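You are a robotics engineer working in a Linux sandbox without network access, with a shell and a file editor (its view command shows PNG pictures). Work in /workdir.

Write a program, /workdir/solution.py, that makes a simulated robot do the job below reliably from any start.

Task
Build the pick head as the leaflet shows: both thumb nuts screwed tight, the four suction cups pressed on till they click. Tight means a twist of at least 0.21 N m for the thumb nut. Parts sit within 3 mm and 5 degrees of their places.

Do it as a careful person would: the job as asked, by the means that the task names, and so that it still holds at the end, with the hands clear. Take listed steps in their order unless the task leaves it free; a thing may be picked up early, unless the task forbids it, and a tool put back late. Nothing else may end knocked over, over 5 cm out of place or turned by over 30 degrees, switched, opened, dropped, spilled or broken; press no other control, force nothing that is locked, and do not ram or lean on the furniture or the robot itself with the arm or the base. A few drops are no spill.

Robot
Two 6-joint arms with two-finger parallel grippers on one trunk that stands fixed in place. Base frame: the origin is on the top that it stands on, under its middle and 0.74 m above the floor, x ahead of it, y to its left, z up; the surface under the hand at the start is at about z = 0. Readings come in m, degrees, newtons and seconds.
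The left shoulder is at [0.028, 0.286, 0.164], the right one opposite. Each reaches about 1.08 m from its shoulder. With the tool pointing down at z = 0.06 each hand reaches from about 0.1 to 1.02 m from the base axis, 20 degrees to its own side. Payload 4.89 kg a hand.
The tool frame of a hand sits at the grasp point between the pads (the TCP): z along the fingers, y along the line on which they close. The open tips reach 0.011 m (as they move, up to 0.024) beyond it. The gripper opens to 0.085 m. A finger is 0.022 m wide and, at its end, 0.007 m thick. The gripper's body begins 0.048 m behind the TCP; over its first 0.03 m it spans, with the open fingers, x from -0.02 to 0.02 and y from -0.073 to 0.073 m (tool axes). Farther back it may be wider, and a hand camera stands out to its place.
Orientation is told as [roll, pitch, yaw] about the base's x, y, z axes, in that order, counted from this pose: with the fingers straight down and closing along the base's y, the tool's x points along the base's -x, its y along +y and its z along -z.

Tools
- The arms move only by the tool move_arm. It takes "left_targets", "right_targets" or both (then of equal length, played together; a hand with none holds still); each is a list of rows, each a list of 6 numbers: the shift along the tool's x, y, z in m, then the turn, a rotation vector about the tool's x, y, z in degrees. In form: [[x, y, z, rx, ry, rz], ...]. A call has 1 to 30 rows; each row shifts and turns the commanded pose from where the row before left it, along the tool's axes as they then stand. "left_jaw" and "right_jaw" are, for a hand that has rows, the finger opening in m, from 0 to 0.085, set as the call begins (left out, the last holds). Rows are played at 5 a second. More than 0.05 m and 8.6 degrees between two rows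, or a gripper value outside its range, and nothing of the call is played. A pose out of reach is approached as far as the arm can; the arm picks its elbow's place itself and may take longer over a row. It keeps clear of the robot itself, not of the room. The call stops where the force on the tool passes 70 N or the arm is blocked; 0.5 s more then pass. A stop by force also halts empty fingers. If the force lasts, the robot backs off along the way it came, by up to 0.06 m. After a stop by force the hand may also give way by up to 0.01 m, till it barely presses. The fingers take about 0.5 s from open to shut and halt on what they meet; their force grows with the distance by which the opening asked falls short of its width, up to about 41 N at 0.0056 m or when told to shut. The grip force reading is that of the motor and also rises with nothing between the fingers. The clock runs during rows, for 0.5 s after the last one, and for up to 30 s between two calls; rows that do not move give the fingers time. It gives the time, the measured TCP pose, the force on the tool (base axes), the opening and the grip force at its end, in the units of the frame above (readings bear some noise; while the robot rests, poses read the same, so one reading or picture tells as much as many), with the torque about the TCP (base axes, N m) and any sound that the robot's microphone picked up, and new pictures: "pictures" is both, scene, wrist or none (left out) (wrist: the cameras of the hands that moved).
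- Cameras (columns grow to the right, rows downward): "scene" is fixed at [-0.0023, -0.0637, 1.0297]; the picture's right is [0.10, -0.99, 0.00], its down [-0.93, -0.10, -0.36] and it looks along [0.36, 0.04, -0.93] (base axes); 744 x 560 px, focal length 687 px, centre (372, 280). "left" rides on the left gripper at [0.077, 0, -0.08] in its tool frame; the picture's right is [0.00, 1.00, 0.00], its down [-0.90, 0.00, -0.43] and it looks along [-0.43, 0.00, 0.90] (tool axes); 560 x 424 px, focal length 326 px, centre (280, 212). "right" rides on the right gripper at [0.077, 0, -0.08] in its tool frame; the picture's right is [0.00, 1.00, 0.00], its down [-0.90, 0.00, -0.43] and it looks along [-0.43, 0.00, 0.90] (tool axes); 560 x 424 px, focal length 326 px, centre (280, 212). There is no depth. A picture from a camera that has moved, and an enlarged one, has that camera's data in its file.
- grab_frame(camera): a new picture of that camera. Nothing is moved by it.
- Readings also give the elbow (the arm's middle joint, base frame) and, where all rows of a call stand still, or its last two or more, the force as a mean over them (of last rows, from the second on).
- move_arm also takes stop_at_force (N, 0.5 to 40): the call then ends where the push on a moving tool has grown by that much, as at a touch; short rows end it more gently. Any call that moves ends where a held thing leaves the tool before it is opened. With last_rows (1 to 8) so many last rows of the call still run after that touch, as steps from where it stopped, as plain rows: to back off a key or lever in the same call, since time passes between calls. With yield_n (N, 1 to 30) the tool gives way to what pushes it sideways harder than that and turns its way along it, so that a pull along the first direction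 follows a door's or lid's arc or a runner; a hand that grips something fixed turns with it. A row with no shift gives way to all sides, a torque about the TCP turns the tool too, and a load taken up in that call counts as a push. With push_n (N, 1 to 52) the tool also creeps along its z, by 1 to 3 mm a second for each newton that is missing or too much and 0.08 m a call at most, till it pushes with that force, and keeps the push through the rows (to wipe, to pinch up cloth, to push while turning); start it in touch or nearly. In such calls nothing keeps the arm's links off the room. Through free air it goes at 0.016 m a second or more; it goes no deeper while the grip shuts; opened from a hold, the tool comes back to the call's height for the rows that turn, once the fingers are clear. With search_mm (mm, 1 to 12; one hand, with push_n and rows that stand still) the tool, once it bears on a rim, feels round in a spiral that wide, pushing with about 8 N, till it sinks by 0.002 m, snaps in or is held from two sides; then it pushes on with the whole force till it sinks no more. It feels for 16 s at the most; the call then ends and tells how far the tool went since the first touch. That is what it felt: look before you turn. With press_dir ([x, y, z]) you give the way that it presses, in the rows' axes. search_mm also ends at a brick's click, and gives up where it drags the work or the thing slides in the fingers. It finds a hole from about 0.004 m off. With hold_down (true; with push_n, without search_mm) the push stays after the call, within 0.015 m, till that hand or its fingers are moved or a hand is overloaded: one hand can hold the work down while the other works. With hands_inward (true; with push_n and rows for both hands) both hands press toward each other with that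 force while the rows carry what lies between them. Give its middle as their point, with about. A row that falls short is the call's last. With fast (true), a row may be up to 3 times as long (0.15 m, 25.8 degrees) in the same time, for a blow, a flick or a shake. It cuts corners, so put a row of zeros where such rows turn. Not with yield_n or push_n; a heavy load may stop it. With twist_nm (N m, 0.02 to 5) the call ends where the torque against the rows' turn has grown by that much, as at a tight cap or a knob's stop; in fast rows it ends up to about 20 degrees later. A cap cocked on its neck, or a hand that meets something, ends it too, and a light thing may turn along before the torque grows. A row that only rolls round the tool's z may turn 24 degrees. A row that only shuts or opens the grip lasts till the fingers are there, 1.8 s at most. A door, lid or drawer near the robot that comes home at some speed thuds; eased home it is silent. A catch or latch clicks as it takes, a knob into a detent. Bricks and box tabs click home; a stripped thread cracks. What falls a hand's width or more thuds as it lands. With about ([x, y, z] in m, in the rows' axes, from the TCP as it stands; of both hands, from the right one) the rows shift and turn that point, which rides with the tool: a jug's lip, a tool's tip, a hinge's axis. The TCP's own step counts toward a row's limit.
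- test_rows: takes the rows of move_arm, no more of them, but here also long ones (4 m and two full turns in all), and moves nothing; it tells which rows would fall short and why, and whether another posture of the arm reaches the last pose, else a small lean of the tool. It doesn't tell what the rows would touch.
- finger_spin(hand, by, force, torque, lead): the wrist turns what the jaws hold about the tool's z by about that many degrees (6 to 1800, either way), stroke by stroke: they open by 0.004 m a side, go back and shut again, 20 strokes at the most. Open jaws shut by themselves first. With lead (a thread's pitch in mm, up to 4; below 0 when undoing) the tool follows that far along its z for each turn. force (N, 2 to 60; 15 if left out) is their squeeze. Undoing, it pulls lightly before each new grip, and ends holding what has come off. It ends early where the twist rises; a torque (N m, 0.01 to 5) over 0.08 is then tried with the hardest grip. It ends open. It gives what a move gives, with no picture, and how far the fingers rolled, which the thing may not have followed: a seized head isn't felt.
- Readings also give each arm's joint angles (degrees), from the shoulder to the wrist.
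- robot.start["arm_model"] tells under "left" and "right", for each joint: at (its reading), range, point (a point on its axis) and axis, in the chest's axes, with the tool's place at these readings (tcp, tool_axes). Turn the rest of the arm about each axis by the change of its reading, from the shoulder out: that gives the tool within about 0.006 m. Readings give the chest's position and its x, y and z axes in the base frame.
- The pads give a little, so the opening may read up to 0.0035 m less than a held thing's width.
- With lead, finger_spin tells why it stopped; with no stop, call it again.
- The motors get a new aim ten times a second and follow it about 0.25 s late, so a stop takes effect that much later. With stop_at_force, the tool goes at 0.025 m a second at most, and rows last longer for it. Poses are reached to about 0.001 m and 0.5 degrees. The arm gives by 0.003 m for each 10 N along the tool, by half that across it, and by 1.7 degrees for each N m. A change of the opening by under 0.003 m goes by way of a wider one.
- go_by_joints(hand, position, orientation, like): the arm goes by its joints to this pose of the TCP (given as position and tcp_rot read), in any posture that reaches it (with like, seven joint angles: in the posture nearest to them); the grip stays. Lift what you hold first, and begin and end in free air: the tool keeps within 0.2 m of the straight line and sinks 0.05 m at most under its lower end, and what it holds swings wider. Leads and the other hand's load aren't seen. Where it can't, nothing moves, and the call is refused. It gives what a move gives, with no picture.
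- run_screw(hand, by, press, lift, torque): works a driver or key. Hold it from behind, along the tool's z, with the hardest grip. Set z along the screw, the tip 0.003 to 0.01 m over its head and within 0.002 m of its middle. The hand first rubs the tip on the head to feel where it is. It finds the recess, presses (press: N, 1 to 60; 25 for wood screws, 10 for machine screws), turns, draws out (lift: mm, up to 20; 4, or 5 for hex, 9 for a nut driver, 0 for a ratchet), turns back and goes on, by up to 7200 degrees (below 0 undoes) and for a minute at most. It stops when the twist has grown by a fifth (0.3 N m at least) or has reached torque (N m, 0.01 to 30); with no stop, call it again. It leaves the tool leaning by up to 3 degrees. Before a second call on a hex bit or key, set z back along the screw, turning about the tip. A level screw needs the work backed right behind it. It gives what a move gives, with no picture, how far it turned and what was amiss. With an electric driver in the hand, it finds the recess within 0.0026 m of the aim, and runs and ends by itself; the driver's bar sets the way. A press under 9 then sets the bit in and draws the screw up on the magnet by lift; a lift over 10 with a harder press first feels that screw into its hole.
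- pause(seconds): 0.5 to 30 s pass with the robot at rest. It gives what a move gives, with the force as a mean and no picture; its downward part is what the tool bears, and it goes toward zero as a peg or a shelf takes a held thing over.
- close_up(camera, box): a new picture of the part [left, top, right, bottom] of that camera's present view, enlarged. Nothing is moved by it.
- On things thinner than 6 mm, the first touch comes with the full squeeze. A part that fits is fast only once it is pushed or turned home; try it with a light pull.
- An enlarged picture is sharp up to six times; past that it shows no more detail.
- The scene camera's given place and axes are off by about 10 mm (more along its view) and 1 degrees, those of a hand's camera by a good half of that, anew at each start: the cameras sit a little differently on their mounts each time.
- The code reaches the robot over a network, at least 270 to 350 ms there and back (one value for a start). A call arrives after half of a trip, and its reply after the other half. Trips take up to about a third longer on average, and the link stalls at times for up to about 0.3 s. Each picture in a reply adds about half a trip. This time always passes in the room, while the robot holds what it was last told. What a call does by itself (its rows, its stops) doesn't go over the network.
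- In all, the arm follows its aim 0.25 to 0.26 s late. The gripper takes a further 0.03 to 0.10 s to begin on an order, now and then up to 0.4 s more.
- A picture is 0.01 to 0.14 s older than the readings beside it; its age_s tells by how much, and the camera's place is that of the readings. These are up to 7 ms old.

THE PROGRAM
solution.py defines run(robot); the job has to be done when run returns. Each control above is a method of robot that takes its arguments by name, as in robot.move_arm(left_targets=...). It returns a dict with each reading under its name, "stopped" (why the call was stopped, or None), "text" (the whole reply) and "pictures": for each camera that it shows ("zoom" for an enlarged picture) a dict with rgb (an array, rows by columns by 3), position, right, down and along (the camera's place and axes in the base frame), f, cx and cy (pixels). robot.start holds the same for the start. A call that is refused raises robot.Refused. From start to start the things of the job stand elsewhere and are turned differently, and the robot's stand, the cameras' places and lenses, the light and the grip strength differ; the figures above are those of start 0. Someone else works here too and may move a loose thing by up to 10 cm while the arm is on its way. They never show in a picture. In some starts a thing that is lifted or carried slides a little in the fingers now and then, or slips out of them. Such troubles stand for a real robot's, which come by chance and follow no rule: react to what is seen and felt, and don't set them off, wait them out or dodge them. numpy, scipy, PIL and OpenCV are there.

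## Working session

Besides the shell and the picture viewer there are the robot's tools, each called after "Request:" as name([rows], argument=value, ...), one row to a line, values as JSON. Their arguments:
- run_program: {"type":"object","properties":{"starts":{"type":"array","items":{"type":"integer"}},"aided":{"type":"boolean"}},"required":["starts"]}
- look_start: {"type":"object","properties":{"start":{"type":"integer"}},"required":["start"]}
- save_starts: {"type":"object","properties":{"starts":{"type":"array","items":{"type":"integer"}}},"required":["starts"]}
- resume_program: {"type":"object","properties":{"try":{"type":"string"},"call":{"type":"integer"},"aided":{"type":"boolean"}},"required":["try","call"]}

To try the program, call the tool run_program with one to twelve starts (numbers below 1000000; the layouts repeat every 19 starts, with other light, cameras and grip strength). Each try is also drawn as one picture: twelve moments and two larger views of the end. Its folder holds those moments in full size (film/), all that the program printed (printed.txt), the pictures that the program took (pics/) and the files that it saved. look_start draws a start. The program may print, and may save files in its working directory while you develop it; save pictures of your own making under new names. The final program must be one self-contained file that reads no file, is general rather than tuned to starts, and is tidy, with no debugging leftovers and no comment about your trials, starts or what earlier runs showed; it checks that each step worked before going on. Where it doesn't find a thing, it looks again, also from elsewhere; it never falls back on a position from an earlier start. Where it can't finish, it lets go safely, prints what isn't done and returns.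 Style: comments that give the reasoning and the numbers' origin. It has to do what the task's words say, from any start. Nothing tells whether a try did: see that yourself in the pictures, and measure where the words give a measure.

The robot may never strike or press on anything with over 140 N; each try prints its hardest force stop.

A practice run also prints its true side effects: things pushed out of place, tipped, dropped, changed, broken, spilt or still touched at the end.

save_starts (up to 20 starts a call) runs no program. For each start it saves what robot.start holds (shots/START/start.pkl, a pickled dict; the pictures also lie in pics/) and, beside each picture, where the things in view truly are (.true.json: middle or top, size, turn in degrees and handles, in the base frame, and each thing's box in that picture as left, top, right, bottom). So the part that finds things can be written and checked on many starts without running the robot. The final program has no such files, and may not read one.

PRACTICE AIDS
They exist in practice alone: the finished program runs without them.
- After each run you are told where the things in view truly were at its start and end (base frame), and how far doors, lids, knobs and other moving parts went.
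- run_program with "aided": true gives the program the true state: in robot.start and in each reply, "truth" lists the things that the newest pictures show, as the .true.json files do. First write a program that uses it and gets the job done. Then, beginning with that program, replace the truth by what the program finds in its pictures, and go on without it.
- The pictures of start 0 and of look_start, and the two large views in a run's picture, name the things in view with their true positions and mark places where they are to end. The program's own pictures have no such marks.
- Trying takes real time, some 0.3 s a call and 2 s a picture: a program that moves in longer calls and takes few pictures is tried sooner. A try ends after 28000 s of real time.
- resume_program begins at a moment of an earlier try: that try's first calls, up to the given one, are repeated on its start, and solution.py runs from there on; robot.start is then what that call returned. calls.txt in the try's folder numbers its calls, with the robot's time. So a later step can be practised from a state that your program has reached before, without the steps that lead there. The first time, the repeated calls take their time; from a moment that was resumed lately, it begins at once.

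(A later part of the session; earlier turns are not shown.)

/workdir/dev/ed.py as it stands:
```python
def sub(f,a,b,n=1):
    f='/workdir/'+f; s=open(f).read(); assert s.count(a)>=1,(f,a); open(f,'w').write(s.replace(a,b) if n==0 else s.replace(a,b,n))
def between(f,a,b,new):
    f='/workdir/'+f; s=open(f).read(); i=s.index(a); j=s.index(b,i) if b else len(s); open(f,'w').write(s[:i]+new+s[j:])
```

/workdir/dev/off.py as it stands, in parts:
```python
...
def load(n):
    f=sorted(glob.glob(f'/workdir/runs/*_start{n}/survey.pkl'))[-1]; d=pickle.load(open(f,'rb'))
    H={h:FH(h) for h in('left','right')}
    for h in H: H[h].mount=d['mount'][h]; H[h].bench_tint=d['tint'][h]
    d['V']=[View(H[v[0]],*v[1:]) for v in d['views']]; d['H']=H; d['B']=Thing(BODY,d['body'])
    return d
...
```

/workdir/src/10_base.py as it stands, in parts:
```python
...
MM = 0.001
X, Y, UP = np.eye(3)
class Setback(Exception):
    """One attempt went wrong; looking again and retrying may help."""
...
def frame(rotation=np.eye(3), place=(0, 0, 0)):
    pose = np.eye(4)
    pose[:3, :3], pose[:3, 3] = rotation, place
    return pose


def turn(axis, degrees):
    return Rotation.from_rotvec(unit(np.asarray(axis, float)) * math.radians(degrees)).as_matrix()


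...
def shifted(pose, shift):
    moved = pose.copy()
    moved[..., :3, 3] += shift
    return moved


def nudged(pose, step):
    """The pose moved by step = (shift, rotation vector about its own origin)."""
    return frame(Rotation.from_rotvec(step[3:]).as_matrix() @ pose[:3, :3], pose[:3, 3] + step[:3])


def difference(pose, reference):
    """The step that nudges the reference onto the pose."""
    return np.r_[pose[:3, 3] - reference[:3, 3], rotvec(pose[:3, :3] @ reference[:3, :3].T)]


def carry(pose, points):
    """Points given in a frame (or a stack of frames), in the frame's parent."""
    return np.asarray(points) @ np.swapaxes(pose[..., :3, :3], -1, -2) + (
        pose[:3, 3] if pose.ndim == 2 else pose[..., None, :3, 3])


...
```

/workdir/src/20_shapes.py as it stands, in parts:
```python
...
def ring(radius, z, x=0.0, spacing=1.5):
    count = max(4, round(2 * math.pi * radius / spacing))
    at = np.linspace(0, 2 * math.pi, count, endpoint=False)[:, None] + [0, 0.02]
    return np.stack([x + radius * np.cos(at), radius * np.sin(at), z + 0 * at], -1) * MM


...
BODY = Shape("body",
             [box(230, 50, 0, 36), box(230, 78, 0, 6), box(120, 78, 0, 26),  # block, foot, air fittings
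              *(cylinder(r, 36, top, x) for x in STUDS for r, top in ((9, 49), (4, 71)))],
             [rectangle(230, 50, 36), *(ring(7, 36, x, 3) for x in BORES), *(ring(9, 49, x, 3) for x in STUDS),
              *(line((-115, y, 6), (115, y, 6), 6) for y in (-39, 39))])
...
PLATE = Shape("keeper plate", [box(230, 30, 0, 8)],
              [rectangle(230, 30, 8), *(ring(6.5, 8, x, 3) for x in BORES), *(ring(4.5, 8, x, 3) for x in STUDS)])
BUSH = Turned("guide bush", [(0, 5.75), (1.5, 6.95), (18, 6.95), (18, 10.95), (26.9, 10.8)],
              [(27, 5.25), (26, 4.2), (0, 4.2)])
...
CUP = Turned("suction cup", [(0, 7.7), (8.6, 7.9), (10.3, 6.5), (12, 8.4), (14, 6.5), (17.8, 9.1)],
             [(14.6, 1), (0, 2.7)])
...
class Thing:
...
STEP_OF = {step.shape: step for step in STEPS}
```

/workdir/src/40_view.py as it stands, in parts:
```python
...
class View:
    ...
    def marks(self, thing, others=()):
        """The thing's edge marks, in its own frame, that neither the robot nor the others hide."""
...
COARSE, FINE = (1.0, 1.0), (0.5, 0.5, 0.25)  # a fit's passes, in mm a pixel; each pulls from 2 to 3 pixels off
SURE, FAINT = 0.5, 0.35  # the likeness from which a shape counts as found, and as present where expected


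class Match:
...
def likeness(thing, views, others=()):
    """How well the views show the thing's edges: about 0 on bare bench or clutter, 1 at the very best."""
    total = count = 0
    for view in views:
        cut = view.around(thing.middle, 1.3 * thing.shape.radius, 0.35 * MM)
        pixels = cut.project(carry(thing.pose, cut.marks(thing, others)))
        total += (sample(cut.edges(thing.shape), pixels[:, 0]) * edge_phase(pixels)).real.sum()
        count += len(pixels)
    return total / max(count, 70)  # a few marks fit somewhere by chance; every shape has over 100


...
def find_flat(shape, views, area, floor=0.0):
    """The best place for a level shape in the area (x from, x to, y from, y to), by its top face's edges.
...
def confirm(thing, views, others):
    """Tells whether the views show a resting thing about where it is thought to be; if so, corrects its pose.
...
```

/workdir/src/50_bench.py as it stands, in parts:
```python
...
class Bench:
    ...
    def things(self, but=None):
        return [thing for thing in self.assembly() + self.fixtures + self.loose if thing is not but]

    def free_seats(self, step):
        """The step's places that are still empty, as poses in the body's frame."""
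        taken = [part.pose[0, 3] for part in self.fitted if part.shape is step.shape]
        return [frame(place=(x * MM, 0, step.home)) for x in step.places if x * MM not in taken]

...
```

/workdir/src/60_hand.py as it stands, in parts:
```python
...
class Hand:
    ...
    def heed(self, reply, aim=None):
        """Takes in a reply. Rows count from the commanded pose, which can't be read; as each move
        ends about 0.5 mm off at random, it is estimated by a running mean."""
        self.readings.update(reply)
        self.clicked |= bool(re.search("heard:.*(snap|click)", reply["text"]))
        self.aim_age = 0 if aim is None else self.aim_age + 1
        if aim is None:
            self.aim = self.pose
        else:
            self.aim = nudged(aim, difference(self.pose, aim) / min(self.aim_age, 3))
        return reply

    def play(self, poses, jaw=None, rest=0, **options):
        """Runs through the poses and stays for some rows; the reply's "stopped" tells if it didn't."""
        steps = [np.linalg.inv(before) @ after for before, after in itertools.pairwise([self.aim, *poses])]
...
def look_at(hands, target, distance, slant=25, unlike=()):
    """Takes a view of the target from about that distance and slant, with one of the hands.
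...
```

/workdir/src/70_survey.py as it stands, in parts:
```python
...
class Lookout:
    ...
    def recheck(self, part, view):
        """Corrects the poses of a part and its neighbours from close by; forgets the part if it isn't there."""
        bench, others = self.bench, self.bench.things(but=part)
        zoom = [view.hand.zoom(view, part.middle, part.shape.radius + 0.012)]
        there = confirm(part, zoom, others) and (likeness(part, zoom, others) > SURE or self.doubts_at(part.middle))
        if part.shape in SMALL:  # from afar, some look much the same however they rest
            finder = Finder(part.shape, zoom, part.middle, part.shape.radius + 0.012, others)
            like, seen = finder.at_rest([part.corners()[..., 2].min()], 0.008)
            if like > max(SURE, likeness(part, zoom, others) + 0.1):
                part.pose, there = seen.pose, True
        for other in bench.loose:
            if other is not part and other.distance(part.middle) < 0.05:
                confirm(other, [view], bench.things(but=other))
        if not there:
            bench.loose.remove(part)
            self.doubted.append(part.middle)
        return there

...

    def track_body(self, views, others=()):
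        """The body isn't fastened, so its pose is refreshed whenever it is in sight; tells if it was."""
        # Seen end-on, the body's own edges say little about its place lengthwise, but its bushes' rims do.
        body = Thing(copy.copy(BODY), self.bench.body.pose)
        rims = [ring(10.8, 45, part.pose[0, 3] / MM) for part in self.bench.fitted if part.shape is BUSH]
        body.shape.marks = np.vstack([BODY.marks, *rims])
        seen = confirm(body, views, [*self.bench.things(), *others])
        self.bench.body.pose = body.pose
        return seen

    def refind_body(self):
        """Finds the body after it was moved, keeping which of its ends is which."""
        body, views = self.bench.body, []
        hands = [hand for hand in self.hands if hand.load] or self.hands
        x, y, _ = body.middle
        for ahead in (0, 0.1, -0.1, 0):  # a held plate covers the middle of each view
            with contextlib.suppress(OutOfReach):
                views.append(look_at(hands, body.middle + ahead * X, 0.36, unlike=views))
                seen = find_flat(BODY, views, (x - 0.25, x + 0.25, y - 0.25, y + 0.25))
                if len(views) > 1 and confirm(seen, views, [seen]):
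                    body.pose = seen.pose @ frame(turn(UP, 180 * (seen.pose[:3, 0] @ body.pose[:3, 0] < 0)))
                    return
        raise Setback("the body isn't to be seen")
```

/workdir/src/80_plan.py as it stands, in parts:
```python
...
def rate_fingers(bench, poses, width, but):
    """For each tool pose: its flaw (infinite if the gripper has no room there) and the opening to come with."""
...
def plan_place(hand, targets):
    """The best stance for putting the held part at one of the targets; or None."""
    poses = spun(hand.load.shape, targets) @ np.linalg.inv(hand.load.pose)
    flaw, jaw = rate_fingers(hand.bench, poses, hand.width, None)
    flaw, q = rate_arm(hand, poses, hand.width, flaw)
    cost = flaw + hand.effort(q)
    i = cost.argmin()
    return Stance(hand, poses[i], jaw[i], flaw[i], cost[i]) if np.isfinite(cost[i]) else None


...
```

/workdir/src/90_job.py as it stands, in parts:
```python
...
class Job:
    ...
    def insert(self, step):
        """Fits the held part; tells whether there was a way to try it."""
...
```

```bash
cd /workdir; cat src/90_job.py; cat dev/tail_log.py dev/tail_drop.py dev/tail_break.py dev/off.py dev/lg.sh dev/ed.py
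```

```text
# -------------------------------------------------------------------- the job

TIGHT = 0.32  # N m: half as much again as the task's 0.21, as the torque reading is noisy by 0.03
PITCH = 1.25  # mm: the studs are M8
NUT_DOWN = 0.057  # a tight nut's bottom lies on the keeper plate
PUSH = 12  # newtons: twice what a cup takes to click
PATIENCE = 10  # setbacks that one step of the leaflet may have


class Job:
    def __init__(self, robot):
        readings = dict(robot.start)
        self.robot = robot
        self.bench = Bench([Linkage(name, robot.start).base for name in ("left", "right")])
        self.hands = left, right = [Hand(name, robot, readings, self.bench) for name in ("left", "right")]
        left.other, right.other = right, left
        self.lookout = Lookout(self.hands, self.bench)
        self.hand, self.spot = left, None  # the hand that works, and where
        self.tries = 0  # at fitting the part that it holds
        self.detours = 0  # parts set down since the last one was fitted

    def build(self):
        for hand in self.hands:
            hand.move(shifted(hand.aim, 0.09 * UP))  # above all that stands on the bench, which isn't known yet
        for hand in self.hands:
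            hand.follow(hand.rows_between(hand.joints, PARKED))
        self.lookout.survey()
        for step in STEPS:
            self.persist(functools.partial(self.bench.free_seats, step), functools.partial(self.advance, step))
            if step.shape is NUT:
                self.persist(self.slack_nuts, self.tighten)

    def persist(self, remaining, attempt):
        """Repeats the attempt while something remains to be done, taking stock after each setback."""
        shaken = False
        for _ in range(len(remaining()) + PATIENCE):
            try:
                if shaken:
                    self.recover()
                    shaken = False
                if remaining():
                    attempt()
                if not remaining():
                    return
            except Setback as why:
                print(f"setback: {why}")
                shaken = True
        raise GiveUp("too many setbacks")

    def recover(self):
        """Gets the hand clear and, if it is empty, looks at what has changed."""
        hand = self.hand
        if hand.load and not hand.has_grip:
            self.spot, hand.load = hand.held.middle, None
        if hand.load and hand.feel(hand.overhead):  # it is stuck, and pulling harder would lift the body
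            self.spot, hand.load = hand.held.middle, None
        if not hand.load:
            hand.let_go()
            self.lookout.review(self.spot)

    def seats(self, step):
        """The poses in which the step's parts are still to be let go."""
        return [self.bench.body.pose @ shifted(seat, step.short * UP) for seat in self.bench.free_seats(step)]

    def resting_places(self, shape):
        """Each detour makes the next one count for more, so that a part isn't moved round and round."""
        for onward, targets in resting_places(self.hands, shape, self.spot):
            yield onward * (1 + self.detours), targets

    def advance(self, step):
        """Brings one part to its seat or, if no grip serves for that, to a place where one will."""
        if not self.hand.load:
            self.pick(*self.choose(step))
        self.tries += 1
        load = self.hand.load
        if load and (load.shape is not step.shape or self.tries > 3 or not self.insert(step)):
            self.set_down()

    def choose(self, step):
        """The next part to pick up, the poses where it may go, and the stance for picking it up."""
        bench = self.bench
        for slant in (0, 25, 45):
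            if not any(part.shape is step.shape for part in bench.loose):
                self.lookout.search_all(slant)
        # What lies on the body goes first. Upright parts go before the odd ones, which need more room.
        parts = [part for part in bench.loose if bench.is_on_body(part)]
        parts = parts or sorted((part for part in bench.loose if part.shape is step.shape), key=lambda part: (
            angle(part.axis, UP) > 10, math.dist(part.middle, self.hand.pose[:3, 3])))
        if not bench.free_seats(step):
            raise Setback(f"a {step.shape.name} was in place already")
        if not parts:
            raise GiveUp(f"no {step.shape.name} is to be found")
        self.spot, shape = parts[0].middle, parts[0].shape
        least, best = np.inf, None
        for onward, targets in itertools.chain([(0, self.seats(step))] * (shape is step.shape), self.resting_places(shape)):
            for part in parts:
                if part.shape is shape and onward + 10 < least and (stance := plan_pick(self.hands, part, targets)):
                    least, best = min((least, best), (onward + stance.flaw, (part, targets, stance)), key=first)
            if least < onward + 25:
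                break
        if best is None:
            raise Setback(f"there is no room to grip a {shape.name}")
        return best

    def pick(self, part, targets, stance):
        """Picks the part up, unless a last look shows that it lies otherwise and needs another plan."""
        bench, name = self.bench, part.shape.name
        hand = self.hand = stance.hand
        self.spot, self.tries = part.middle, 0
        hand.travel(stance.hover, WIDE_OPEN, STILL)
        if not self.lookout.recheck(part, hand.look()):
            raise Setback(f"a {name} isn't where it was")
        stance = plan_pick([hand], part, targets)
        if stance is None:
            return
        hand.travel(stance.hover, stance.jaw)
        if hand.feel(stance.pose):
            hand.mishaps.append((hand.joints, 15))
            raise Setback(f"the fingers met something above the {name}")
        hand.width = stance.grip.width
        hand.set_jaw(0)
        if not hand.has_grip:
            hand.mishaps.append((hand.joints, 15))
            raise Setback(f"the fingers didn't get the {name}")
        bench.loose.remove(part)
        # The tool stands a little off its aim, but the pads centre the part and square it to themselves.
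        off = np.linalg.inv(hand.pose) @ stance.pose
        off = frame(align(off[:3, 1], Y) @ off[:3, :3], off[:3, 3] * [1, 0, 1])
        hand.load = Thing(part.shape, off @ np.linalg.inv(stance.grip.pose))
        hand.move(hand.overhead)

    def approach(self, targets, on_body=False):
        """Carries the part to above the best of targets(), measures it there and returns the stance, or None."""
        hand, aside = self.hand, np.zeros(3)
        if on_body and hand.load.shape is PLATE:  # from straight above, it would hide the whole body
            aside = self.bench.body.pose[:3, 1] * 0.065 * (-1) ** self.tries
        stance = plan_place(hand, targets())
        for _ in range(4):
            if stance is None or on_body and stance.flaw > 60 * (1 + self.detours):  # then a new grip is better
                break
            self.spot = (stance.pose @ hand.load.pose)[:3, 3]
            hand.travel(shifted(stance.hover, aside), rest=STILL)
            view = hand.look()
            hand.measure_load(view)
            if on_body and not self.lookout.track_body([view]):
                self.lookout.refind_body()
            stance = plan_place(hand, targets())
            if stance and len(straight(hand.aim, shifted(stance.hover, aside), 0.02)) == 1:
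                if aside.any():
                    hand.travel(stance.hover)
                return stance
        return None

    def insert(self, step):
        """Fits the held part; tells whether there was a way to try it."""
        hand, name = self.hand, step.shape.name
        stance = self.approach(functools.partial(self.seats, step), on_body=True)
        if stance is None:
            return False
        depth = step.entry - step.home - step.short
        hand.move(shifted(stance.pose, (depth + 0.005) * UP), rest=1)
        hand.clicked = False

        def is_in():
            if not hand.has_grip:
                raise Setback(f"the {name} has left the fingers")
            return hand.clicked if step.shape is CUP else hand.pose[2, 3] - stance.pose[2, 3] < max(depth / 3, depth - 0.011)

        # A firmer push lets the chamfers guide the part; only if it stands on the rim is the hole felt for.
        hand.feel(stance.pose)
        if not is_in():
            hand.feel(stance.pose, force=PUSH)
        if not is_in():
            hand.press(PUSH, search_mm=3)
        if not is_in():
            raise Setback(f"the {name} didn't go in")
        part = Thing(step.shape, shifted(stance.pose @ hand.load.pose, -step.short * UP))
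        hand.let_go(stance.jaw)
        self.detours = 0
        self.check_seat(part)
        return True

    def sight_on_body(self, part):
        """From above the part: how high it sits on the body, as a fitted copy, or None if it doesn't show."""
        hand = self.hand
        hand.play([], WIDE_OPEN, STILL)
        view, before = hand.look(), self.bench.body.pose
        self.lookout.track_body([view], [part])
        part.pose = self.bench.body.pose @ np.linalg.inv(before) @ part.pose
        zoom, known = [hand.zoom(view, part.middle, part.shape.radius + 0.012)], self.bench.things()
        tie = spread((0.0003, 0.0003, 0.004), 0.5)
        like, seen = likeliest([fit(Thing(part.shape, shifted(part.pose, z * UP)), zoom, tie, known)
                                for z in (0, 0.004, 0.008)], zoom, known)
        return seen if like > FAINT else None

    def check_seat(self, part):
        """Looks whether the part has gone home and notes it; in doubt, from two more sides."""
        bench = self.bench
        fitted = len(bench.fitted)
        if seen := self.sight_on_body(part):
            bench.record(seen)
        if len(bench.fitted) == fitted:
            bench.loose = [other for other in bench.loose if other is not seen]
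            self.lookout.examine(part.middle, [part.shape], [part])
        if len(bench.fitted) == fitted:
            raise Setback(f"the {part.shape.name} doesn't look seated")

    def set_down(self):
        hand, shape = self.hand, self.hand.load.shape
        options = [(onward + stance.flaw, targets) for onward, targets in self.resting_places(shape)
                   if (stance := plan_place(hand, targets))]
        for _, targets in sorted(options, key=first):
            if stance := self.approach(targets.copy):
                hand.feel(stance.pose)
                part = hand.held
                hand.let_go(stance.jaw)
                self.detours += 1
                self.lookout.examine(part.middle, [shape], [part])
                return
        raise GiveUp(f"there is no room to set the {shape.name} down")

    def slack_nuts(self):
        return [part for part in self.bench.fitted if part.shape is NUT and part.pose[2, 3] > NUT_DOWN]

    def tighten(self):
        """Screws one nut down until the wrist feels the torque, and looks whether it lies on the plate."""
        nut, body, width = self.slack_nuts()[0], self.bench.body, 2 * NUT.girth
        # The tips end with the knurl, 4 mm above the nut's bottom, so that they never rub on the plate.
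        grip = frame(FINGERS_DOWN, (0, 0, 0.004 + tip_reach(width)))
        grips_, options = spun(NUT, [nut.pose]) @ grip, []
        for hand in self.hands:
            q, able = hand.linkage.inverse(body.pose @ grips_)
            own_gap, _ = hand.gaps(q, WIDE_OPEN)
            cost = hand.effort(q) + hand.wariness(q) + 3 * abs(q[:, 5]) + crowding(own_gap.min())
            options += [(cost[i], hand, grips_[i]) for i in np.flatnonzero(able)]
        if not options:
            raise GiveUp("a thumb nut is out of reach")
        _, hand, grip = min(options, key=first)
        self.hand, self.spot = hand, carry(body.pose, nut.middle)
        hand.travel(shifted(body.pose @ grip, HOVER * UP), WIDE_OPEN, STILL)
        if not self.lookout.track_body([hand.look()]):
            raise Setback("the body isn't where it was")
        hand.move(shifted(body.pose @ grip, 0.02 * UP), jaw_for(width, 0.002), rest=1)
        if hand.feel(body.pose @ grip):
            raise Setback("the fingers met something above the nut")
        for _ in range(4):
            reply = hand.heed(self.robot.finger_spin(hand=hand.name, by=1800, lead=PITCH, torque=TIGHT))
            if reply["stopped"]:
                break
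        hand.move(hand.overhead)
        seen = self.sight_on_body(Thing(NUT, body.pose @ frame(place=(nut.pose[0, 3], 0, NUT_DOWN))))
        if "torque asked for" not in str(reply["stopped"]) or seen and seen.pose[2, 3] > NUT_DOWN + 0.003:
            raise Setback("the nut didn't come tight")
        nut.pose[2, 3] = NUT_DOWN

    def finish(self):
        """Lets go of what is still held, where it can't fall, and takes the hands away."""
        hand = self.hand
        if hand.load:
            with contextlib.suppress(GiveUp, Setback):
                self.set_down()
        if hand.load:
            with contextlib.suppress(Setback):
                hand.feel(shifted(hand.aim, -hand.held.corners()[..., 2].min() * UP))
        if hand.load or hand.aim[2, 3] < hand.perch - 0.005:
            hand.let_go()
        for hand in self.hands:
            hand.park()

    def undone(self):
        counts = [(f"{step.shape.name} to fit", len(self.bench.free_seats(step))) for step in STEPS]
        return [f"{count} x {what}" for what, count in (*counts, ("nut to tighten", len(self.slack_nuts()))) if count]


def run(robot):
    job = Job(robot)
    for stage in (job.build, job.finish):
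        try:
            stage()
        except (GiveUp, Setback, robot.Refused) as why:
            print(f"stopped: {why}")
    print("not done: " + ", ".join(job.undone()) if job.undone() else "the pick head is built")


# ---- dev only
import pickle as _pk, time as _tm, traceback as _tb, builtins as _bi
_log = open('log.txt', 'w', buffering=1); _ev = open('events.pkl', 'wb'); _S = {'n': 0, 'job': None, 'calls': 0}
def _t(): return _S['job'].hands[0].readings['time_s'] if _S['job'] else 0
def L(*a): _bi.print(f"[{_t():6.1f} c{_S['calls']}]", *a, file=_log)
def print(*a): L(*a); _bi.print(f"[{_t():.0f}]", *a)
def _pp(t): return f"{t.shape.name.split()[-1]} {(t.middle*1000).round(1)} t{angle(t.axis,UP):.1f}"
def _ev_save(tag, views, thing, others, start=None):
    _S['n'] += 1
    _pk.dump(dict(n=_S['n'], tag=tag, t=_t(), views=[(v.hand.name, v.hand.mount, v.hand.bench_tint, v.tool, cv2.imencode('.png', v.rgb)[1], v.focal, v.centre, v.robot.astype(np.float32)) for v in views],
                  thing=(thing.shape.name, thing.pose), start=start, others=[(o.shape.name, o.pose) for o in others]), _ev); _ev.flush()
    return _S['n']
def _who(k=3): return '/'.join(f.name for f in _tb.extract_stack(limit=k + 1)[:-2] if f.name != 'g')
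_confirm = confirm
def confirm(thing, views, others):
    p = thing.pose; ok = _confirm(thing, views, others); d = difference(thing.pose, p); tag = _who()
    sv = Thing(BODY, thing.pose) if thing.shape.name == 'body' else thing
    L(f"  #{_ev_save(tag, views, sv, others, p)} {tag} {_pp(thing)} d{(d[:2]*1000).round(1)} {np.degrees(d[5]):.1f} L{likeness(thing, views, others):.2f}", '' if ok else 'NO')
    return ok
_recheck = Lookout.recheck
def _rck(self, part, view):
    a = part.axis; ok = _recheck(self, part, view)
    if angle(a, part.axis) > 8: L(f"  recheck changed {_pp(part)}")
    return ok
Lookout.recheck = _rck
_measure = Hand.measure_load
def _ms(self, view):
    p = self.held; _S['zooms'] = []; _measure(self, view); r = self.held; z = [replace(_S['zooms'][-1], robot=np.empty((0, 4)))]
    half, tip = self.width / 2 + 0.0063, tip_reach(self.width); fg = [Thing(FINGER, self.pose @ frame(place=(0, y, tip))) for y in (-half, half)]
    L(f"  #{_ev_save('load', z, r, [], p.pose)} load {_pp(r)} d{((r.middle - p.middle)*1000).round(1)} {angle(r.axis, p.axis):.1f} L{likeness(r, z, fg):.2f}")
Hand.measure_load = _ms
_zoom = Hand.zoom
def _zm(self, *a): v = _zoom(self, *a); _S['zooms'] = [v]; return v
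Hand.zoom = _zm
_sight = Job.sight_on_body
def _sg(self, part):
    r = _sight(self, part); k = self.bench.things(); s = r or part
    L(f"  #{_ev_save('seat', _S['zooms'], s, k, part.pose)} seat {_pp(s)} L{likeness(s, _S['zooms'], k):.2f}", '' if r else 'NO'); return r
Job.sight_on_body = _sg
_identify = Lookout.identify
def _idf(self, zooms, place, shapes, likely):
    like, r = _identify(self, zooms, place, shapes, likely)
    L(f"  #{_ev_save('search', zooms, r, self.bench.things(), place)} search {_pp(r)} L{like:.2f}"); return like, r
Lookout.identify = _idf
_upright = Finder.upright
def _upr(self, floors):
    like, r = _upright(self, floors)
    if like > .45: L(f"  spot {_pp(r)} L{like:.2f}")
    return like, r
Finder.upright = _upr
np.set_printoptions(suppress=True)
def _wrap(cls, name):
    f = getattr(cls, name)
    def g(self, *a, **k):
        def s(x):
            if isinstance(x, Thing): return _pp(x)
            if isinstance(x, Stance): return f"{x.hand.name} {(x.pose[:3,3]*1000).round()} lean{angle(-x.pose[:3,2],UP):.0f} jaw{x.jaw*1000:.0f} f{x.flaw:.0f}" + (f" w{x.grip.width*1000:.0f} gf{x.grip.flaw:.0f}" if x.grip else "")
            if isinstance(x, np.ndarray) and x.shape == (3,): return str((x*1000).round())
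            return ''
        L(name, *filter(None, map(s, a))); return f(self, *a, **k)
    setattr(cls, name, g)
for _n in ('pick', 'insert', 'set_down', 'tighten', 'recover', 'finish'): _wrap(Job, _n)
for _n in ('examine', 'review', 'search_all', 'survey', 'spot_parts', 'refind_body'): _wrap(Lookout, _n)
_record = Bench.record
def _rec(self, part):
    T = [t for t in _S.get('truth', ()) if t['name'] == part.shape.name]
    if T and (angle(part.axis, UP) > 3 or _t() > 200):
        t = min(T, key=lambda t: math.dist(t['centre'], part.middle)); L(f"  record {_pp(part)} err {((part.middle - t['centre']) * 1000).round(1)} true tilt {t['tilt']}")
    _record(self, part)
Bench.record = _rec
_recover = Job.recover
def _rcv(self):
    B = self.bench; _pk.dump(dict(h=B.ground.height.astype('f'), things=[[(t.shape.name, t.pose) for t in ts] for ts in ([B.body], B.fixtures, B.loose, B.fitted)], readings={k: v for k, v in self.hands[0].readings.items() if k not in ('pictures', 'truth')}), open(f'state{int(_t())}.pkl', 'wb'))
    _recover(self)
Job.recover = _rcv
class _R:
    def __init__(s, r): s.r = r; s.Refused = r.Refused; s.start = r.start
    def __getattr__(s, k):
        f = getattr(s.r, k)
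        def g(**a):
            rep = f(**a); _S['calls'] += 1
            if rep.get('truth'): _S['truth'] = rep['truth']
            if k in ('move_arm', 'finger_spin', 'pause'):
                h = a.get('hand') or ('left' if 'left_targets' in a else 'right')
                keep = [x[:160] for x in rep['text'].split('\n') if not x.startswith(('left_', 'right_', 'chest', 'time_s', 'truth', 'head pan', 'left joints', 'right joints'))]
                o = {q: v for q, v in a.items() if 'targets' not in q and q not in ('press_dir', 'hand')}
                if keep or set(o) - {h + '_jaw'} or o.get(h + '_jaw') == 0:
                    L(f"    {k} {h[0]} {o} at {(np.array(rep[h+'_position'])*1000).round(1)} {rep[h+'_tcp_rot']} op{rep[h+'_opening']*1000:.1f} F{rep[h+'_wrist_force']} T{rep[h+'_wrist_torque'][2]}", *keep)
            return rep
        return g
_init = Job.__init__
def _i(self, robot): _init(self, robot); _S['job'] = self
Job.__init__ = _i
_run = run
def run(robot):
    t0 = _tm.time()
    try: _run(_R(robot))
    except Exception: print(_tb.format_exc()[-900:])
    J = _S['job']; print('fitted', len(J.bench.fitted), 'real', round(_tm.time() - t0), 'cpu', round(_tm.process_time()), 'calls', _S['calls'])


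# ---- dev only: practise the recovery by letting each part go once
_rng = np.random.default_rng(); _pick = Job.pick
def _pk2(self, part, targets, stance):
    _pick(self, part, targets, stance); h = self.hand; key = (part.shape.name, len(self.bench.fitted))
    if not h.load: return
    if key in _S.setdefault('dropped', set()) or _rng.random() > 0.8 and part.shape is not PLATE: _S['dropped'].add(key); return
    _S['dropped'].add(key)
    if _rng.random() < 0.3 and (s := plan_place(h, targets)):
        path = h.route(h.linkage.inverse(s.hover)[0], h.opening)
        if path is not None: h.follow(path[:_rng.integers(1, len(path) + 1)])
    h.move(nudged(h.aim, np.r_[0, 0, 0, _rng.normal(0, 0.02 if part.shape is PLATE else 0.13, 2), 0]))
    h.play([shifted(h.aim, np.r_[_rng.normal(0, .008, 2), 0.005])], h.width + 0.008, fast=True); h.set_jaw(0)
    raise Setback(f'DROP {part.shape.name}')
Job.pick = _pk2
Job.slack_nuts = lambda self: []
def print(*a):
    L(*a)
    if 'DROP' not in a[0]: _bi.print(f"[{_t():.0f}]", *a)
import os as _os
_tighten = Job.tighten
def _tt(self):
    nut = self.slack_nuts()[0]; _tighten(self); h = self.hand
    if self.slack_nuts() or _S.get('broke'): return
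    _S['broke'] = 1
    g = h.aim.copy(); g[:3, 3] = carry(self.bench.body.pose @ nut.pose, UP * (0.004 + tip_reach(.0276)))
    h.move(shifted(g, .02 * UP), .036, rest=1); h.feel(g); h.set_jaw(0)
    for sign, n in ((1, 3), (-1, 14)):
        out = []
        for i in range(n):
            r = h.play([h.aim @ frame(turn(UP, sign * (1.0 if i < 8 else 3)))], rest=4, twist_nm=.4); out.append(f"{h.reading('tcp_rot')[2]:.1f}:{h.reading('wrist_torque')[2]}")
        print('twist', sign, *out)
    h.let_go(.04); nut.pose[2, 3] = 0.06
Job.tighten = _tt
"""offline helpers"""
import sys,glob,pickle,time,types
import numpy as np, cv2
src=''.join(open(f).read() for f in sorted(glob.glob('/workdir/src/*.py')))
S=types.ModuleType('S'); sys.modules['S']=S; exec(compile(src,'solution_src','exec'),S.__dict__); open('/tmp/solution_src','w').write(src)
from S import *
np.set_printoptions(precision=4,suppress=True,linewidth=190)
class FH:
    def __init__(s,name): s.name=name; s.mount=CAMERA.copy(); s.bench_tint=0.4
def oldview(f,hands,r=None,mask=True):
    d=pickle.load(open(f,'rb')); k=list(d['pictures'])[0]; p=d['pictures'][k]
    if r: d=pickle.load(open(r[1],'rb')); k=r[0]
    tool=frame(tool_axes(*d[k+'_tcp_rot']),d[k+'_position'])
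    sp=carry_spheres(tool,hand_spheres(round(d[k+'_opening'],3))) if mask else np.zeros((0,4))
    return View(hands[k],tool,cv2.GaussianBlur(p['rgb'],(0,0),0.7),p['f'],np.array([p['cx'],p['cy']])-.5,sp)
def draw(v,things,sc=2,others=(),dim=True):
    im=v.rgb.copy()
    if dim: im[~v.clear]=im[~v.clear]//2+60
    im=cv2.resize(im,None,fx=sc,fy=sc,interpolation=cv2.INTER_CUBIC)[...,::-1].copy()
    for t in things:
        if t.shape.marks is None and not isinstance(t.shape,Turned): continue
        for u in v.project(carry(t.pose,v.marks(t,[o for o in others if o is not t])[:,0])):
            cv2.circle(im,tuple(np.round((u+.5)*sc-.5).astype(int)),1 if sc>1 else 0,(0,255,0),-1)
    return im
def mont(ims,cols,name='/workdir/pics/m.png'):
    h=max(i.shape[0] for i in ims); w=max(i.shape[1] for i in ims)
    W=np.zeros((h*((len(ims)+cols-1)//cols),w*cols,3),np.uint8)
    for j,i in enumerate(ims): W[j//cols*h:j//cols*h+i.shape[0],j%cols*w:j%cols*w+i.shape[1]]=i
    cv2.imwrite(name,W)
def pp(t): return f"{t.shape.name:13s} {(t.middle*1000).round(1)} tilt {angle(t.axis,UP):.1f} yaw {np.degrees(np.arctan2(t.pose[1,0],t.pose[0,0])):.2f}"
def load(n):
    f=sorted(glob.glob(f'/workdir/runs/*_start{n}/survey.pkl'))[-1]; d=pickle.load(open(f,'rb'))
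    H={h:FH(h) for h in('left','right')}
    for h in H: H[h].mount=d['mount'][h]; H[h].bench_tint=d['tint'][h]
    d['V']=[View(H[v[0]],*v[1:]) for v in d['views']]; d['H']=H; d['B']=Thing(BODY,d['body'])
    return d
def heightmap(g,sc=2):
    lv=np.searchsorted(g.LEVELS,g.height-1e-6); im=cv2.applyColorMap((lv*19).astype(np.uint8),cv2.COLORMAP_TURBO); im[g.height==0]=(255,255,255)
    return cv2.resize(im[::-1,::-1],None,fx=sc,fy=sc,interpolation=cv2.INTER_NEAREST)
SH={s.name:s for s in(BODY,RACK,BOARD,REST,PLATE,BUSH,STEM,NUT,CUP)}
FEET=[(0.06,0.42),(0.06,-0.42)]
def fixed(n): return [Thing(SH[a],b) for a,b in pickle.load(open(f'/workdir/dev/fix{n}.pkl','rb'))]
def near_truth(d,p):
    t=min((t for t in d['truth'] if t['name'] in('guide bush','nozzle stem','thumb nut','suction cup')),key=lambda t:math.dist(t['centre'][:2],p[:2])); return t,math.dist(t['centre'][:2],p[:2])
def events(run):
    out={}
    with open(f'/workdir/runs/{run}/events.pkl','rb') as f:
        while True:
            try: e=pickle.load(f)
            except Exception: break
            out[e['n']]=e
    return out
def unpack(e):
    vs=[]
    for name,mount,tint,tool,png,focal,centre,robot in e['views']:
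        h=FH(name); h.mount=mount; h.bench_tint=tint; vs.append(View(h,tool,cv2.imdecode(png,1),focal,centre,robot.astype(float)))
    return vs,Thing(SH[e['thing'][0]],e['thing'][1]),[Thing(SH[a],b) for a,b in e['others']]
def overlay(v,t,others=(),size=400,zoom=1.25,marks=True):
    c=v.project(t.middle); r=zoom*t.shape.radius/v.grain(t.middle); k=size/(2*r)
    A=np.array([[k,0,size/2-k*c[0]],[0,k,size/2-k*c[1]]]); im=cv2.warpAffine(v.rgb[...,::-1],A,(size,size),flags=cv2.INTER_CUBIC)
    if marks:
        for u in v.project(carry(t.pose,v.marks(t,others)[:,0])): cv2.circle(im,tuple(np.round((A@[*u,1])*16).astype(int)),16,(0,255,0),-1,cv2.LINE_AA,4)
    return im
def fromstate(run,t):
    import os
    d=pickle.load(open(f'/workdir/runs/{run}/state{t}.pkl','rb')); n=int(run.split('start')[1])%19
    class Rb: Refused=Exception
    r=Rb(); r.start=pickle.load(open(f'/workdir/shots/{n}/start.pkl','rb')); J=Job(r); B=J.bench; J.hands[0].readings.update(d['readings'])
    for h in J.hands: h.aim=h.pose
    T=[[Thing(SH[a],b) for a,b in ts] for ts in d['things']]; B.body=T[0][0]; B.fixtures,B.loose,B.fitted=T[1:]; L_=np.r_[0,Ground.LEVELS]; B.ground.height=L_[abs(d['h'][...,None]-L_).argmin(-1)]; B.ground.measure()
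    return J
def setq(h,q):
    h.readings[h.name+'_joint angles']=np.insert(np.degrees(q),2,0); h.aim=h.linkage.forward(q)
#!/bin/bash
# lg.sh run from to : condensed log
awk -v a=${2:-0} -v b=${3:-99999} '{t=substr($0,2,7)+0} t>=a && t<=b' runs/$1/log.txt | grep -v -E "${4:-XXXX}" | sed -E 's/  +/ /g; s/move_arm //; s/stop_at_force/saf/; s/^\[ ?([0-9]+)\.[0-9] c[0-9]+\]/\1/; s/the commanded pose.*//' | cut -c1-${W:-170}
def sub(f,a,b,n=1):
    f='/workdir/'+f; s=open(f).read(); assert s.count(a)>=1,(f,a); open(f,'w').write(s.replace(a,b) if n==0 else s.replace(a,b,n))
def between(f,a,b,new):
    f='/workdir/'+f; s=open(f).read(); i=s.index(a); j=s.index(b,i) if b else len(s); open(f,'w').write(s[:i]+new+s[j:])
```

View /workdir/pics/m.png

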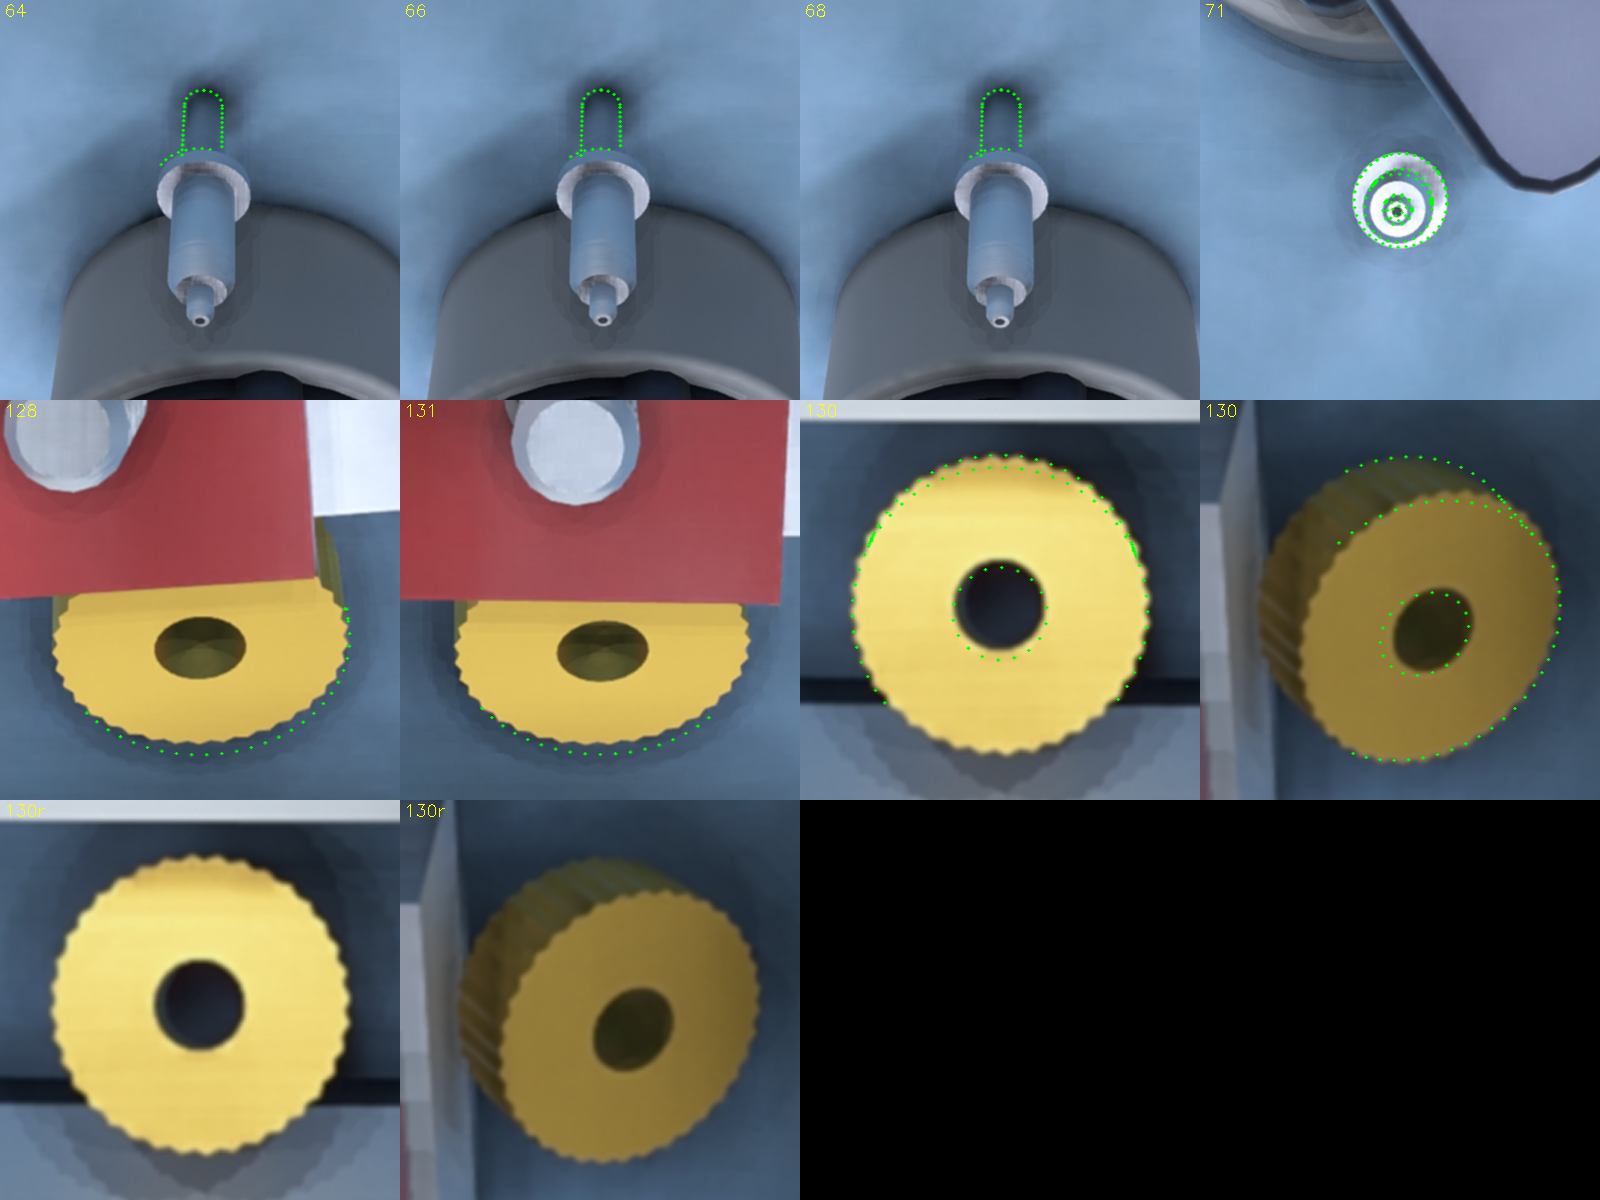

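```bash
cd /workdir; ls runs | tail -8; W=190 dev/lg.sh 019_start24 150 330 | head -70; cat dev/ev.py
```

```text
017_start22
017_start35
018_start21
018_start30
018_start42
018_start54
019_start24
019_start27
191 #1 survey rack [295.4 -50.2 16. ] t0.0 d[ 0.4 -0.1] -0.0 L0.99 
191 #2 survey board [ 294.7 -539.9 8. ] t0.0 d[-0.3 0.1] -0.1 L0.92 
191 spot_parts
191 spot nut [ 300.4 -712.7 7. ] t0.0 L0.92
191 spot bush [ 396. -135. 13.5] t0.0 L0.85
191 spot bush [419.3 -71.8 13.5] t0.0 L0.83
191 spot bush [ 449. -454.6 13.4] t0.0 L0.53
191 spot nut [ 448.9 -459.2 7. ] t0.0 L0.93
191 spot bush [ 450.8 -266.3 13.5] t0.0 L0.87
191 spot bush [374.4 33.3 13.4] t0.0 L0.83
191 spot cup [ 321. -438.1 8.9] t0.0 L0.73
191 spot cup [ 399.1 -498.8 8.9] t0.0 L0.76
191 spot cup [ 357.8 -399.5 8.9] t0.0 L0.75
191 spot cup [ 134. -556.3 8.9] t0.0 L0.67
191 spot stem [395.5 108.1 29.2] t0.0 L0.57
191 spot stem [ 139.2 -132.4 29.3] t0.0 L0.57
191 spot stem [126. 37.9 29.2] t0.0 L0.55
191 spot stem [ 66.8 -41.1 29.3] t0.0 L0.59
191 pick bush [ 450.8 -266.3 13.5] t0.0 left [ 451. -266. 37.] lean0 jaw34 f0 w22 gf0
210 #3 _rck/recheck bush [ 451. -265.8 13.5] t0.0 d[0.2 0.5] 0.0 L0.93 
210 #4 _rck/recheck plate [ 399.9 -294.6 18. ] t0.0 d[-0.2 0.4] 0.0 L0.98 
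213 l {'saf': 6} at [ 449.9 -264.5 35.1] [-0.2, -0.1, 17.1] op34.3 F[-0.1, -0.5, -0.7] T0.04
218 l {'left_jaw': 0.0} at [ 450. -264.7 35.4] [-0.2, -0.1, 17.1] op21.5 F[0.3, 0.5, -0.1] T0.01
220 insert
220 set_down
223 #5 load bush [ 460. -259.8 78.8] t0.4 d[0. 0. 0.] 0.0 L0.01
223 l {'saf': 6} at [ 459.5 -260. 100.7] [0.2, 0.2, 15.1] op0.2 F[0.4, 0.1, 0.2] T-0.02 stopped in row 1 (left hand): the held thing left the tool; 
228 examine [ 460. -260. 79.]
234 #6 search bush [ 465.6 -260. 13.5] t0.0 L0.91
234 record bush [ 465.6 -260. 13.5] t0.0 err [ 0.6 -0. -0.5] true tilt 0
234 pick bush [ 465.6 -260. 13.5] t0.0 left [ 466. -260. 37.] lean0 jaw34 f0 w22 gf0
240 #7 _rck/recheck bush [ 465.8 -260.2 13.5] t0.0 d[ 0.2 -0.1] 0.0 L0.94 
243 l {'saf': 6} at [ 466.3 -261.1 36.6] [0.2, 0.0, 27.4] op33.5 F[0.3, -0.1, -0.4] T-0.01
247 l {'left_jaw': 0.0} at [ 466.4 -261.2 36.9] [0.1, 0.0, 27.4] op21.6 F[0.2, -0.6, 0.3] T0.0
250 insert
252 #8 load bush [ 278.9 -277.4 102.3] t0.1 d[0. 0. 0.] 0.0 L0.63
252 #9 approach/track_body body [ 279.8 -294.8 35.5] t0.0 d[-0.1 0.2] 0.0 L0.93 
256 l {'saf': 6} at [ 280.7 -277. 63.7] [-0.1, 0.0, 30.2] op21.6 F[-0.4, 0.5, -0.2] T0.01
262 #10 sight_on_body/track_body body [ 280.1 -294.8 35.5] t0.0 d[0.3 0. ] 0.0 L0.93 
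262 #11 seat bush [ 280.4 -277. 31.4] t0.2 L0.94 
262 record bush [ 280.4 -277. 31.4] t0.2 err [ 0.4 -0. -0.6] true tilt 0
262 pick bush [ 396. -135. 13.5] t0.0 left [ 396. -135. 37.] lean0 jaw34 f0 w22 gf0
266 #12 _rck/recheck bush [ 395.9 -135.2 13.5] t0.0 d[-0.1 -0.3] -0.0 L0.91 
266 #13 _rck/recheck plate [ 399.7 -295.1 18. ] t0.0 d[-0.2 -0.5] 0.1 L0.84 
270 l {'saf': 6} at [ 395.5 -135.7 35.5] [0.1, 0.0, 51.8] op33.9 F[-0.4, 0.0, 0.4] T0.01
274 l {'left_jaw': 0.0} at [ 395.5 -135.7 35.7] [0.1, 0.0, 51.8] op21.5 F[-0.5, 0.4, 0.0] T0.0
278 l {'fast': True, 'left_jaw': 0.03} at [ 407.9 -132. 107.3] [-12.7, 2.0, 51.6] op30.4 F[0.2, 0.2, 0.1] T0.0
279 l {'left_jaw': 0.0} at [ 408.6 -132.2 107.3] [-12.7, 2.0, 51.6] op0.1 F[-0.5, 0.3, -0.3] T-0.03
281 setback: DROP guide bush
281 recover
283 review [ 412. -135. 86.]
297 #14 review plate [ 399.8 -295. 18. ] t0.0 d[0.1 0.1] -0.1 L0.97 
297 spot_parts
297 examine [ 410. -128. 8.]
305 #15 search bush [ 409.5 -127.8 13.5] t180.0 L0.91
305 record bush [ 409.5 -127.8 13.5] t180.0 err [-0.5 0.2 -0.5] true tilt 180
305 pick bush [419.3 -71.8 13.5] t0.0 right [419. -72. 37.] lean0 jaw34 f0 w22 gf0
318 #16 _rck/recheck bush [418.8 -71.2 13.4] t0.0 d[-0.5 0.6] -0.0 L0.94 
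318 #17 _rck/recheck bush [ 409.4 -127.7 13.5] t180.0 d[-0.1 0.1] 0.0 L0.88 
321 r {'saf': 6} at [420.3 -71.5 37.5] [-0.1, 0.0, -7.2] op33.7 F[-0.9, 0.6, -0.3] T0.0
325 r {'right_jaw': 0.0} at [420.3 -71.5 37.8] [-0.1, 0.0, -7.2] op21.4 F[-0.5, 0.3, -0.5] T0.02
328 insert
from off import *
ims=[]; size=int(sys.argv[1]); cols=int(sys.argv[2])
for a in sys.argv[3:]:
    if '_' in a: E=events(a); continue
    e=E[int(a.rstrip('r'))]; vs,t,o=unpack(e)
    for v in vs:
        im=overlay(v,t,o,size,marks=a[-1]!='r'); cv2.putText(im,a,(4,16),0,.55,(0,255,255),1); ims.append(im)
mont(ims,cols)
```

```bash
cd /workdir; cat > /tmp/e1.py <<'EOF'
import sys; sys.path.insert(0,'/workdir/dev')
from ed import *
# a part that has left the fingers is noticed after every move
sub('src/60_hand.py','''            self.aim = nudged(aim, difference(self.pose, aim) / min(self.aim_age, 3))
        return reply
''','''            self.aim = nudged(aim, difference(self.pose, aim) / min(self.aim_age, 3))
        if self.load and not self.has_grip:
            raise Setback(f"the {self.load.shape.name} has left the fingers")
        return reply
''')
sub('src/90_job.py','''            if not hand.has_grip:
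                raise Setback(f"the {name} has left the fingers")
            return hand.clicked if step.shape is CUP else hand.pose[2, 3] - stance.pose[2, 3] < max(depth / 3, depth - 0.011)
''','''            left = hand.pose[2, 3] - stance.pose[2, 3]
            return hand.clicked if step.shape is CUP else left < max(depth / 3, depth - 0.011)
''')
sub('src/80_plan.py','''    flaw, jaw = rate_fingers(hand.bench, poses, hand.width, None)
    flaw, q = rate_arm''','''    # The grip may have come out 2 mm deeper than planned; that is harmless, as the hand stops at a touch.
    flaw, jaw = rate_fingers(hand.bench, shifted(poses, 0.002 * UP), hand.width, None)
    flaw, q = rate_arm''')
sub('src/90_job.py','PATIENCE = 10  # setbacks that one step of the leaflet may have','PATIENCE = 20  # setbacks and detours that one step of the leaflet may have')
sub('src/40_view.py','''SURE, FAINT = 0.5, 0.35  # the likeness from which a shape counts as found, and as present where expected
''','''SURE, FAINT = 0.5, 0.35  # the likeness from which a shape counts as found, and as present where expected
FEW_MARKS = 70  # fewer fit somewhere by chance; every shape has over 100
''')
sub('src/40_view.py','''    return total / max(count, 70)  # a few marks fit somewhere by chance; every shape has over 100''','''    return total / max(count, FEW_MARKS)''')
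sub('src/70_survey.py','''        bench, others = self.bench, self.bench.things(but=part)
        zoom = [''','''        bench, others = self.bench, self.bench.things(but=part)
        if len(view.marks(part, others)) < FEW_MARKS:  # it is hidden from here, so the fingers will have to tell
            return True
        zoom = [''')
between('src/70_survey.py','    def track_body(self',None,'''    def track_body(self, views, others=()):
        """The body isn't fastened, so its pose is refreshed whenever it is in sight. Returns its likeness, or 0."""
        bench = self.bench
        # Seen end-on, the body's own edges say little about its place lengthwise, but the bushes' rims do.
        rims = [ring(10.8, 45, part.pose[0, 3] / MM) for part in bench.fitted if part.shape is BUSH]
        plate = [carry(part.pose, PLATE.marks) for part in bench.fitted if part.shape is PLATE]
        body, others = Thing(copy.copy(BODY), bench.body.pose), [*bench.things(), *others]
        body.shape.marks = np.vstack([BODY.marks, *rims, *plate])
        if not confirm(body, views, others):
            return 0.0
        bench.body.pose = body.pose
        return likeness(body, views, others)

    def refind_body(self):
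        """Looks for the body from farther off, where it was and round there; keeps which of its ends is which."""
        body, views = self.bench.body, []
        hands = [hand for hand in self.hands if hand.load] or self.hands
        was, (x, y, _) = body.pose, body.middle
        top, floor = (BODY, 0) if self.bench.free_seats(STEP_OF[PLATE]) else (PLATE, STEP_OF[PLATE].home)
        for ahead in (0, 0.1, -0.1, 0):  # a held plate covers the middle of each view
            with contextlib.suppress(OutOfReach):
                views.append(look_at(hands, body.middle + ahead * X, 0.3, unlike=views))
            if len(views) > 1:
                found = find_flat(top, views, (x - 0.25, x + 0.25, y - 0.25, y + 0.25), floor).pose
                found = found @ frame(turn(UP, 180 * (found[:3, 0] @ was[:3, 0] < 0)), -floor * UP)
                options = []
                for pose in (was, found):
                    body.pose = pose
                    options.append((self.track_body(views), body.pose))
                like, body.pose = max(options, key=first)
                if like > SURE:
                    return
                body.pose = was
        raise Setback("the body isn't to be seen")


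''')
sub('src/90_job.py','''        hand, aside = self.hand, np.zeros(3)
''','''        hand, aside, sought = self.hand, np.zeros(3), not on_body
''')
sub('src/90_job.py','''            if on_body and not self.lookout.track_body([view]):
                self.lookout.refind_body()
''','''            if on_body and not self.lookout.track_body([view]) and not sought:
                self.lookout.refind_body()  # only once, as a leaning hand may never see it from here
                sought = True
''')
sub('src/90_job.py','''self.hand, np.zeros(3), not on_body''','''self.hand, np.zeros(3), False''')
EOF
python3 /tmp/e1.py; tail -c 300 src/70_survey.py | cat -A | tail -5; head -3 src/80_plan.py; grep -h "track_body" runs/019_start27/log.txt | awk '{print $1,$2,$(NF-1),$NF}' | tail -40 | tr '\n' ';'
```

```text
                    return$
                body.pose = was$
        raise Setback("the body isn't to be seen")$
$
$


# ------------------------------------------------------------- choosing grips
[ 678.3 0.0 L0.87;[ 687.8 -0.1 L0.88;[ 705.7 0.1 L0.76;[ 716.4 0.1 L0.80;[ 762.7 -0.2 L0.90;[ 773.7 0.1 L0.96;[ 828.8 -0.1 L0.95;[ 838.2 -0.1 L0.93;[ 905.3 L0.17 NO;[ 921.0 L0.01 NO;[ 935.9 L0.04 NO;[ 951.1 L0.03 NO;[1018.1 c509] L0.06 NO;[1032.1 c516] L0.03 NO;[1046.4 c523] L0.02 NO;[1060.8 c530] L0.00 NO;[1114.8 c556] L0.03 NO;[1129.6 c563] L0.01 NO;[1144.0 c570] L0.04 NO;[1158.6 c577] L0.01 NO;[1212.4 c603] L0.01 NO;[1226.8 c610] L0.01 NO;[1241.0 c617] L0.00 NO;[1255.2 c624] L0.02 NO;[1309.5 c650] L0.01 NO;[1324.0 c657] L-0.01 NO;[1338.6 c664] L0.04 NO;[1353.1 c671] L0.05 NO;[1406.8 c697] L0.03 NO;[1421.0 c704] L0.05 NO;[1435.4 c711] L0.03 NO;[1449.6 c718] L0.04 NO;[1499.9 c744] L0.02 NO;[1514.0 c751] L0.03 NO;[1527.8 c758] L0.04 NO;[1542.1 c765] L0.04 NO;[1595.2 c791] L0.02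 NO;[1609.3 c798] L0.02 NO;[1623.7 c805] L0.00 NO;[1637.7 c812] L0.01 NO;
```

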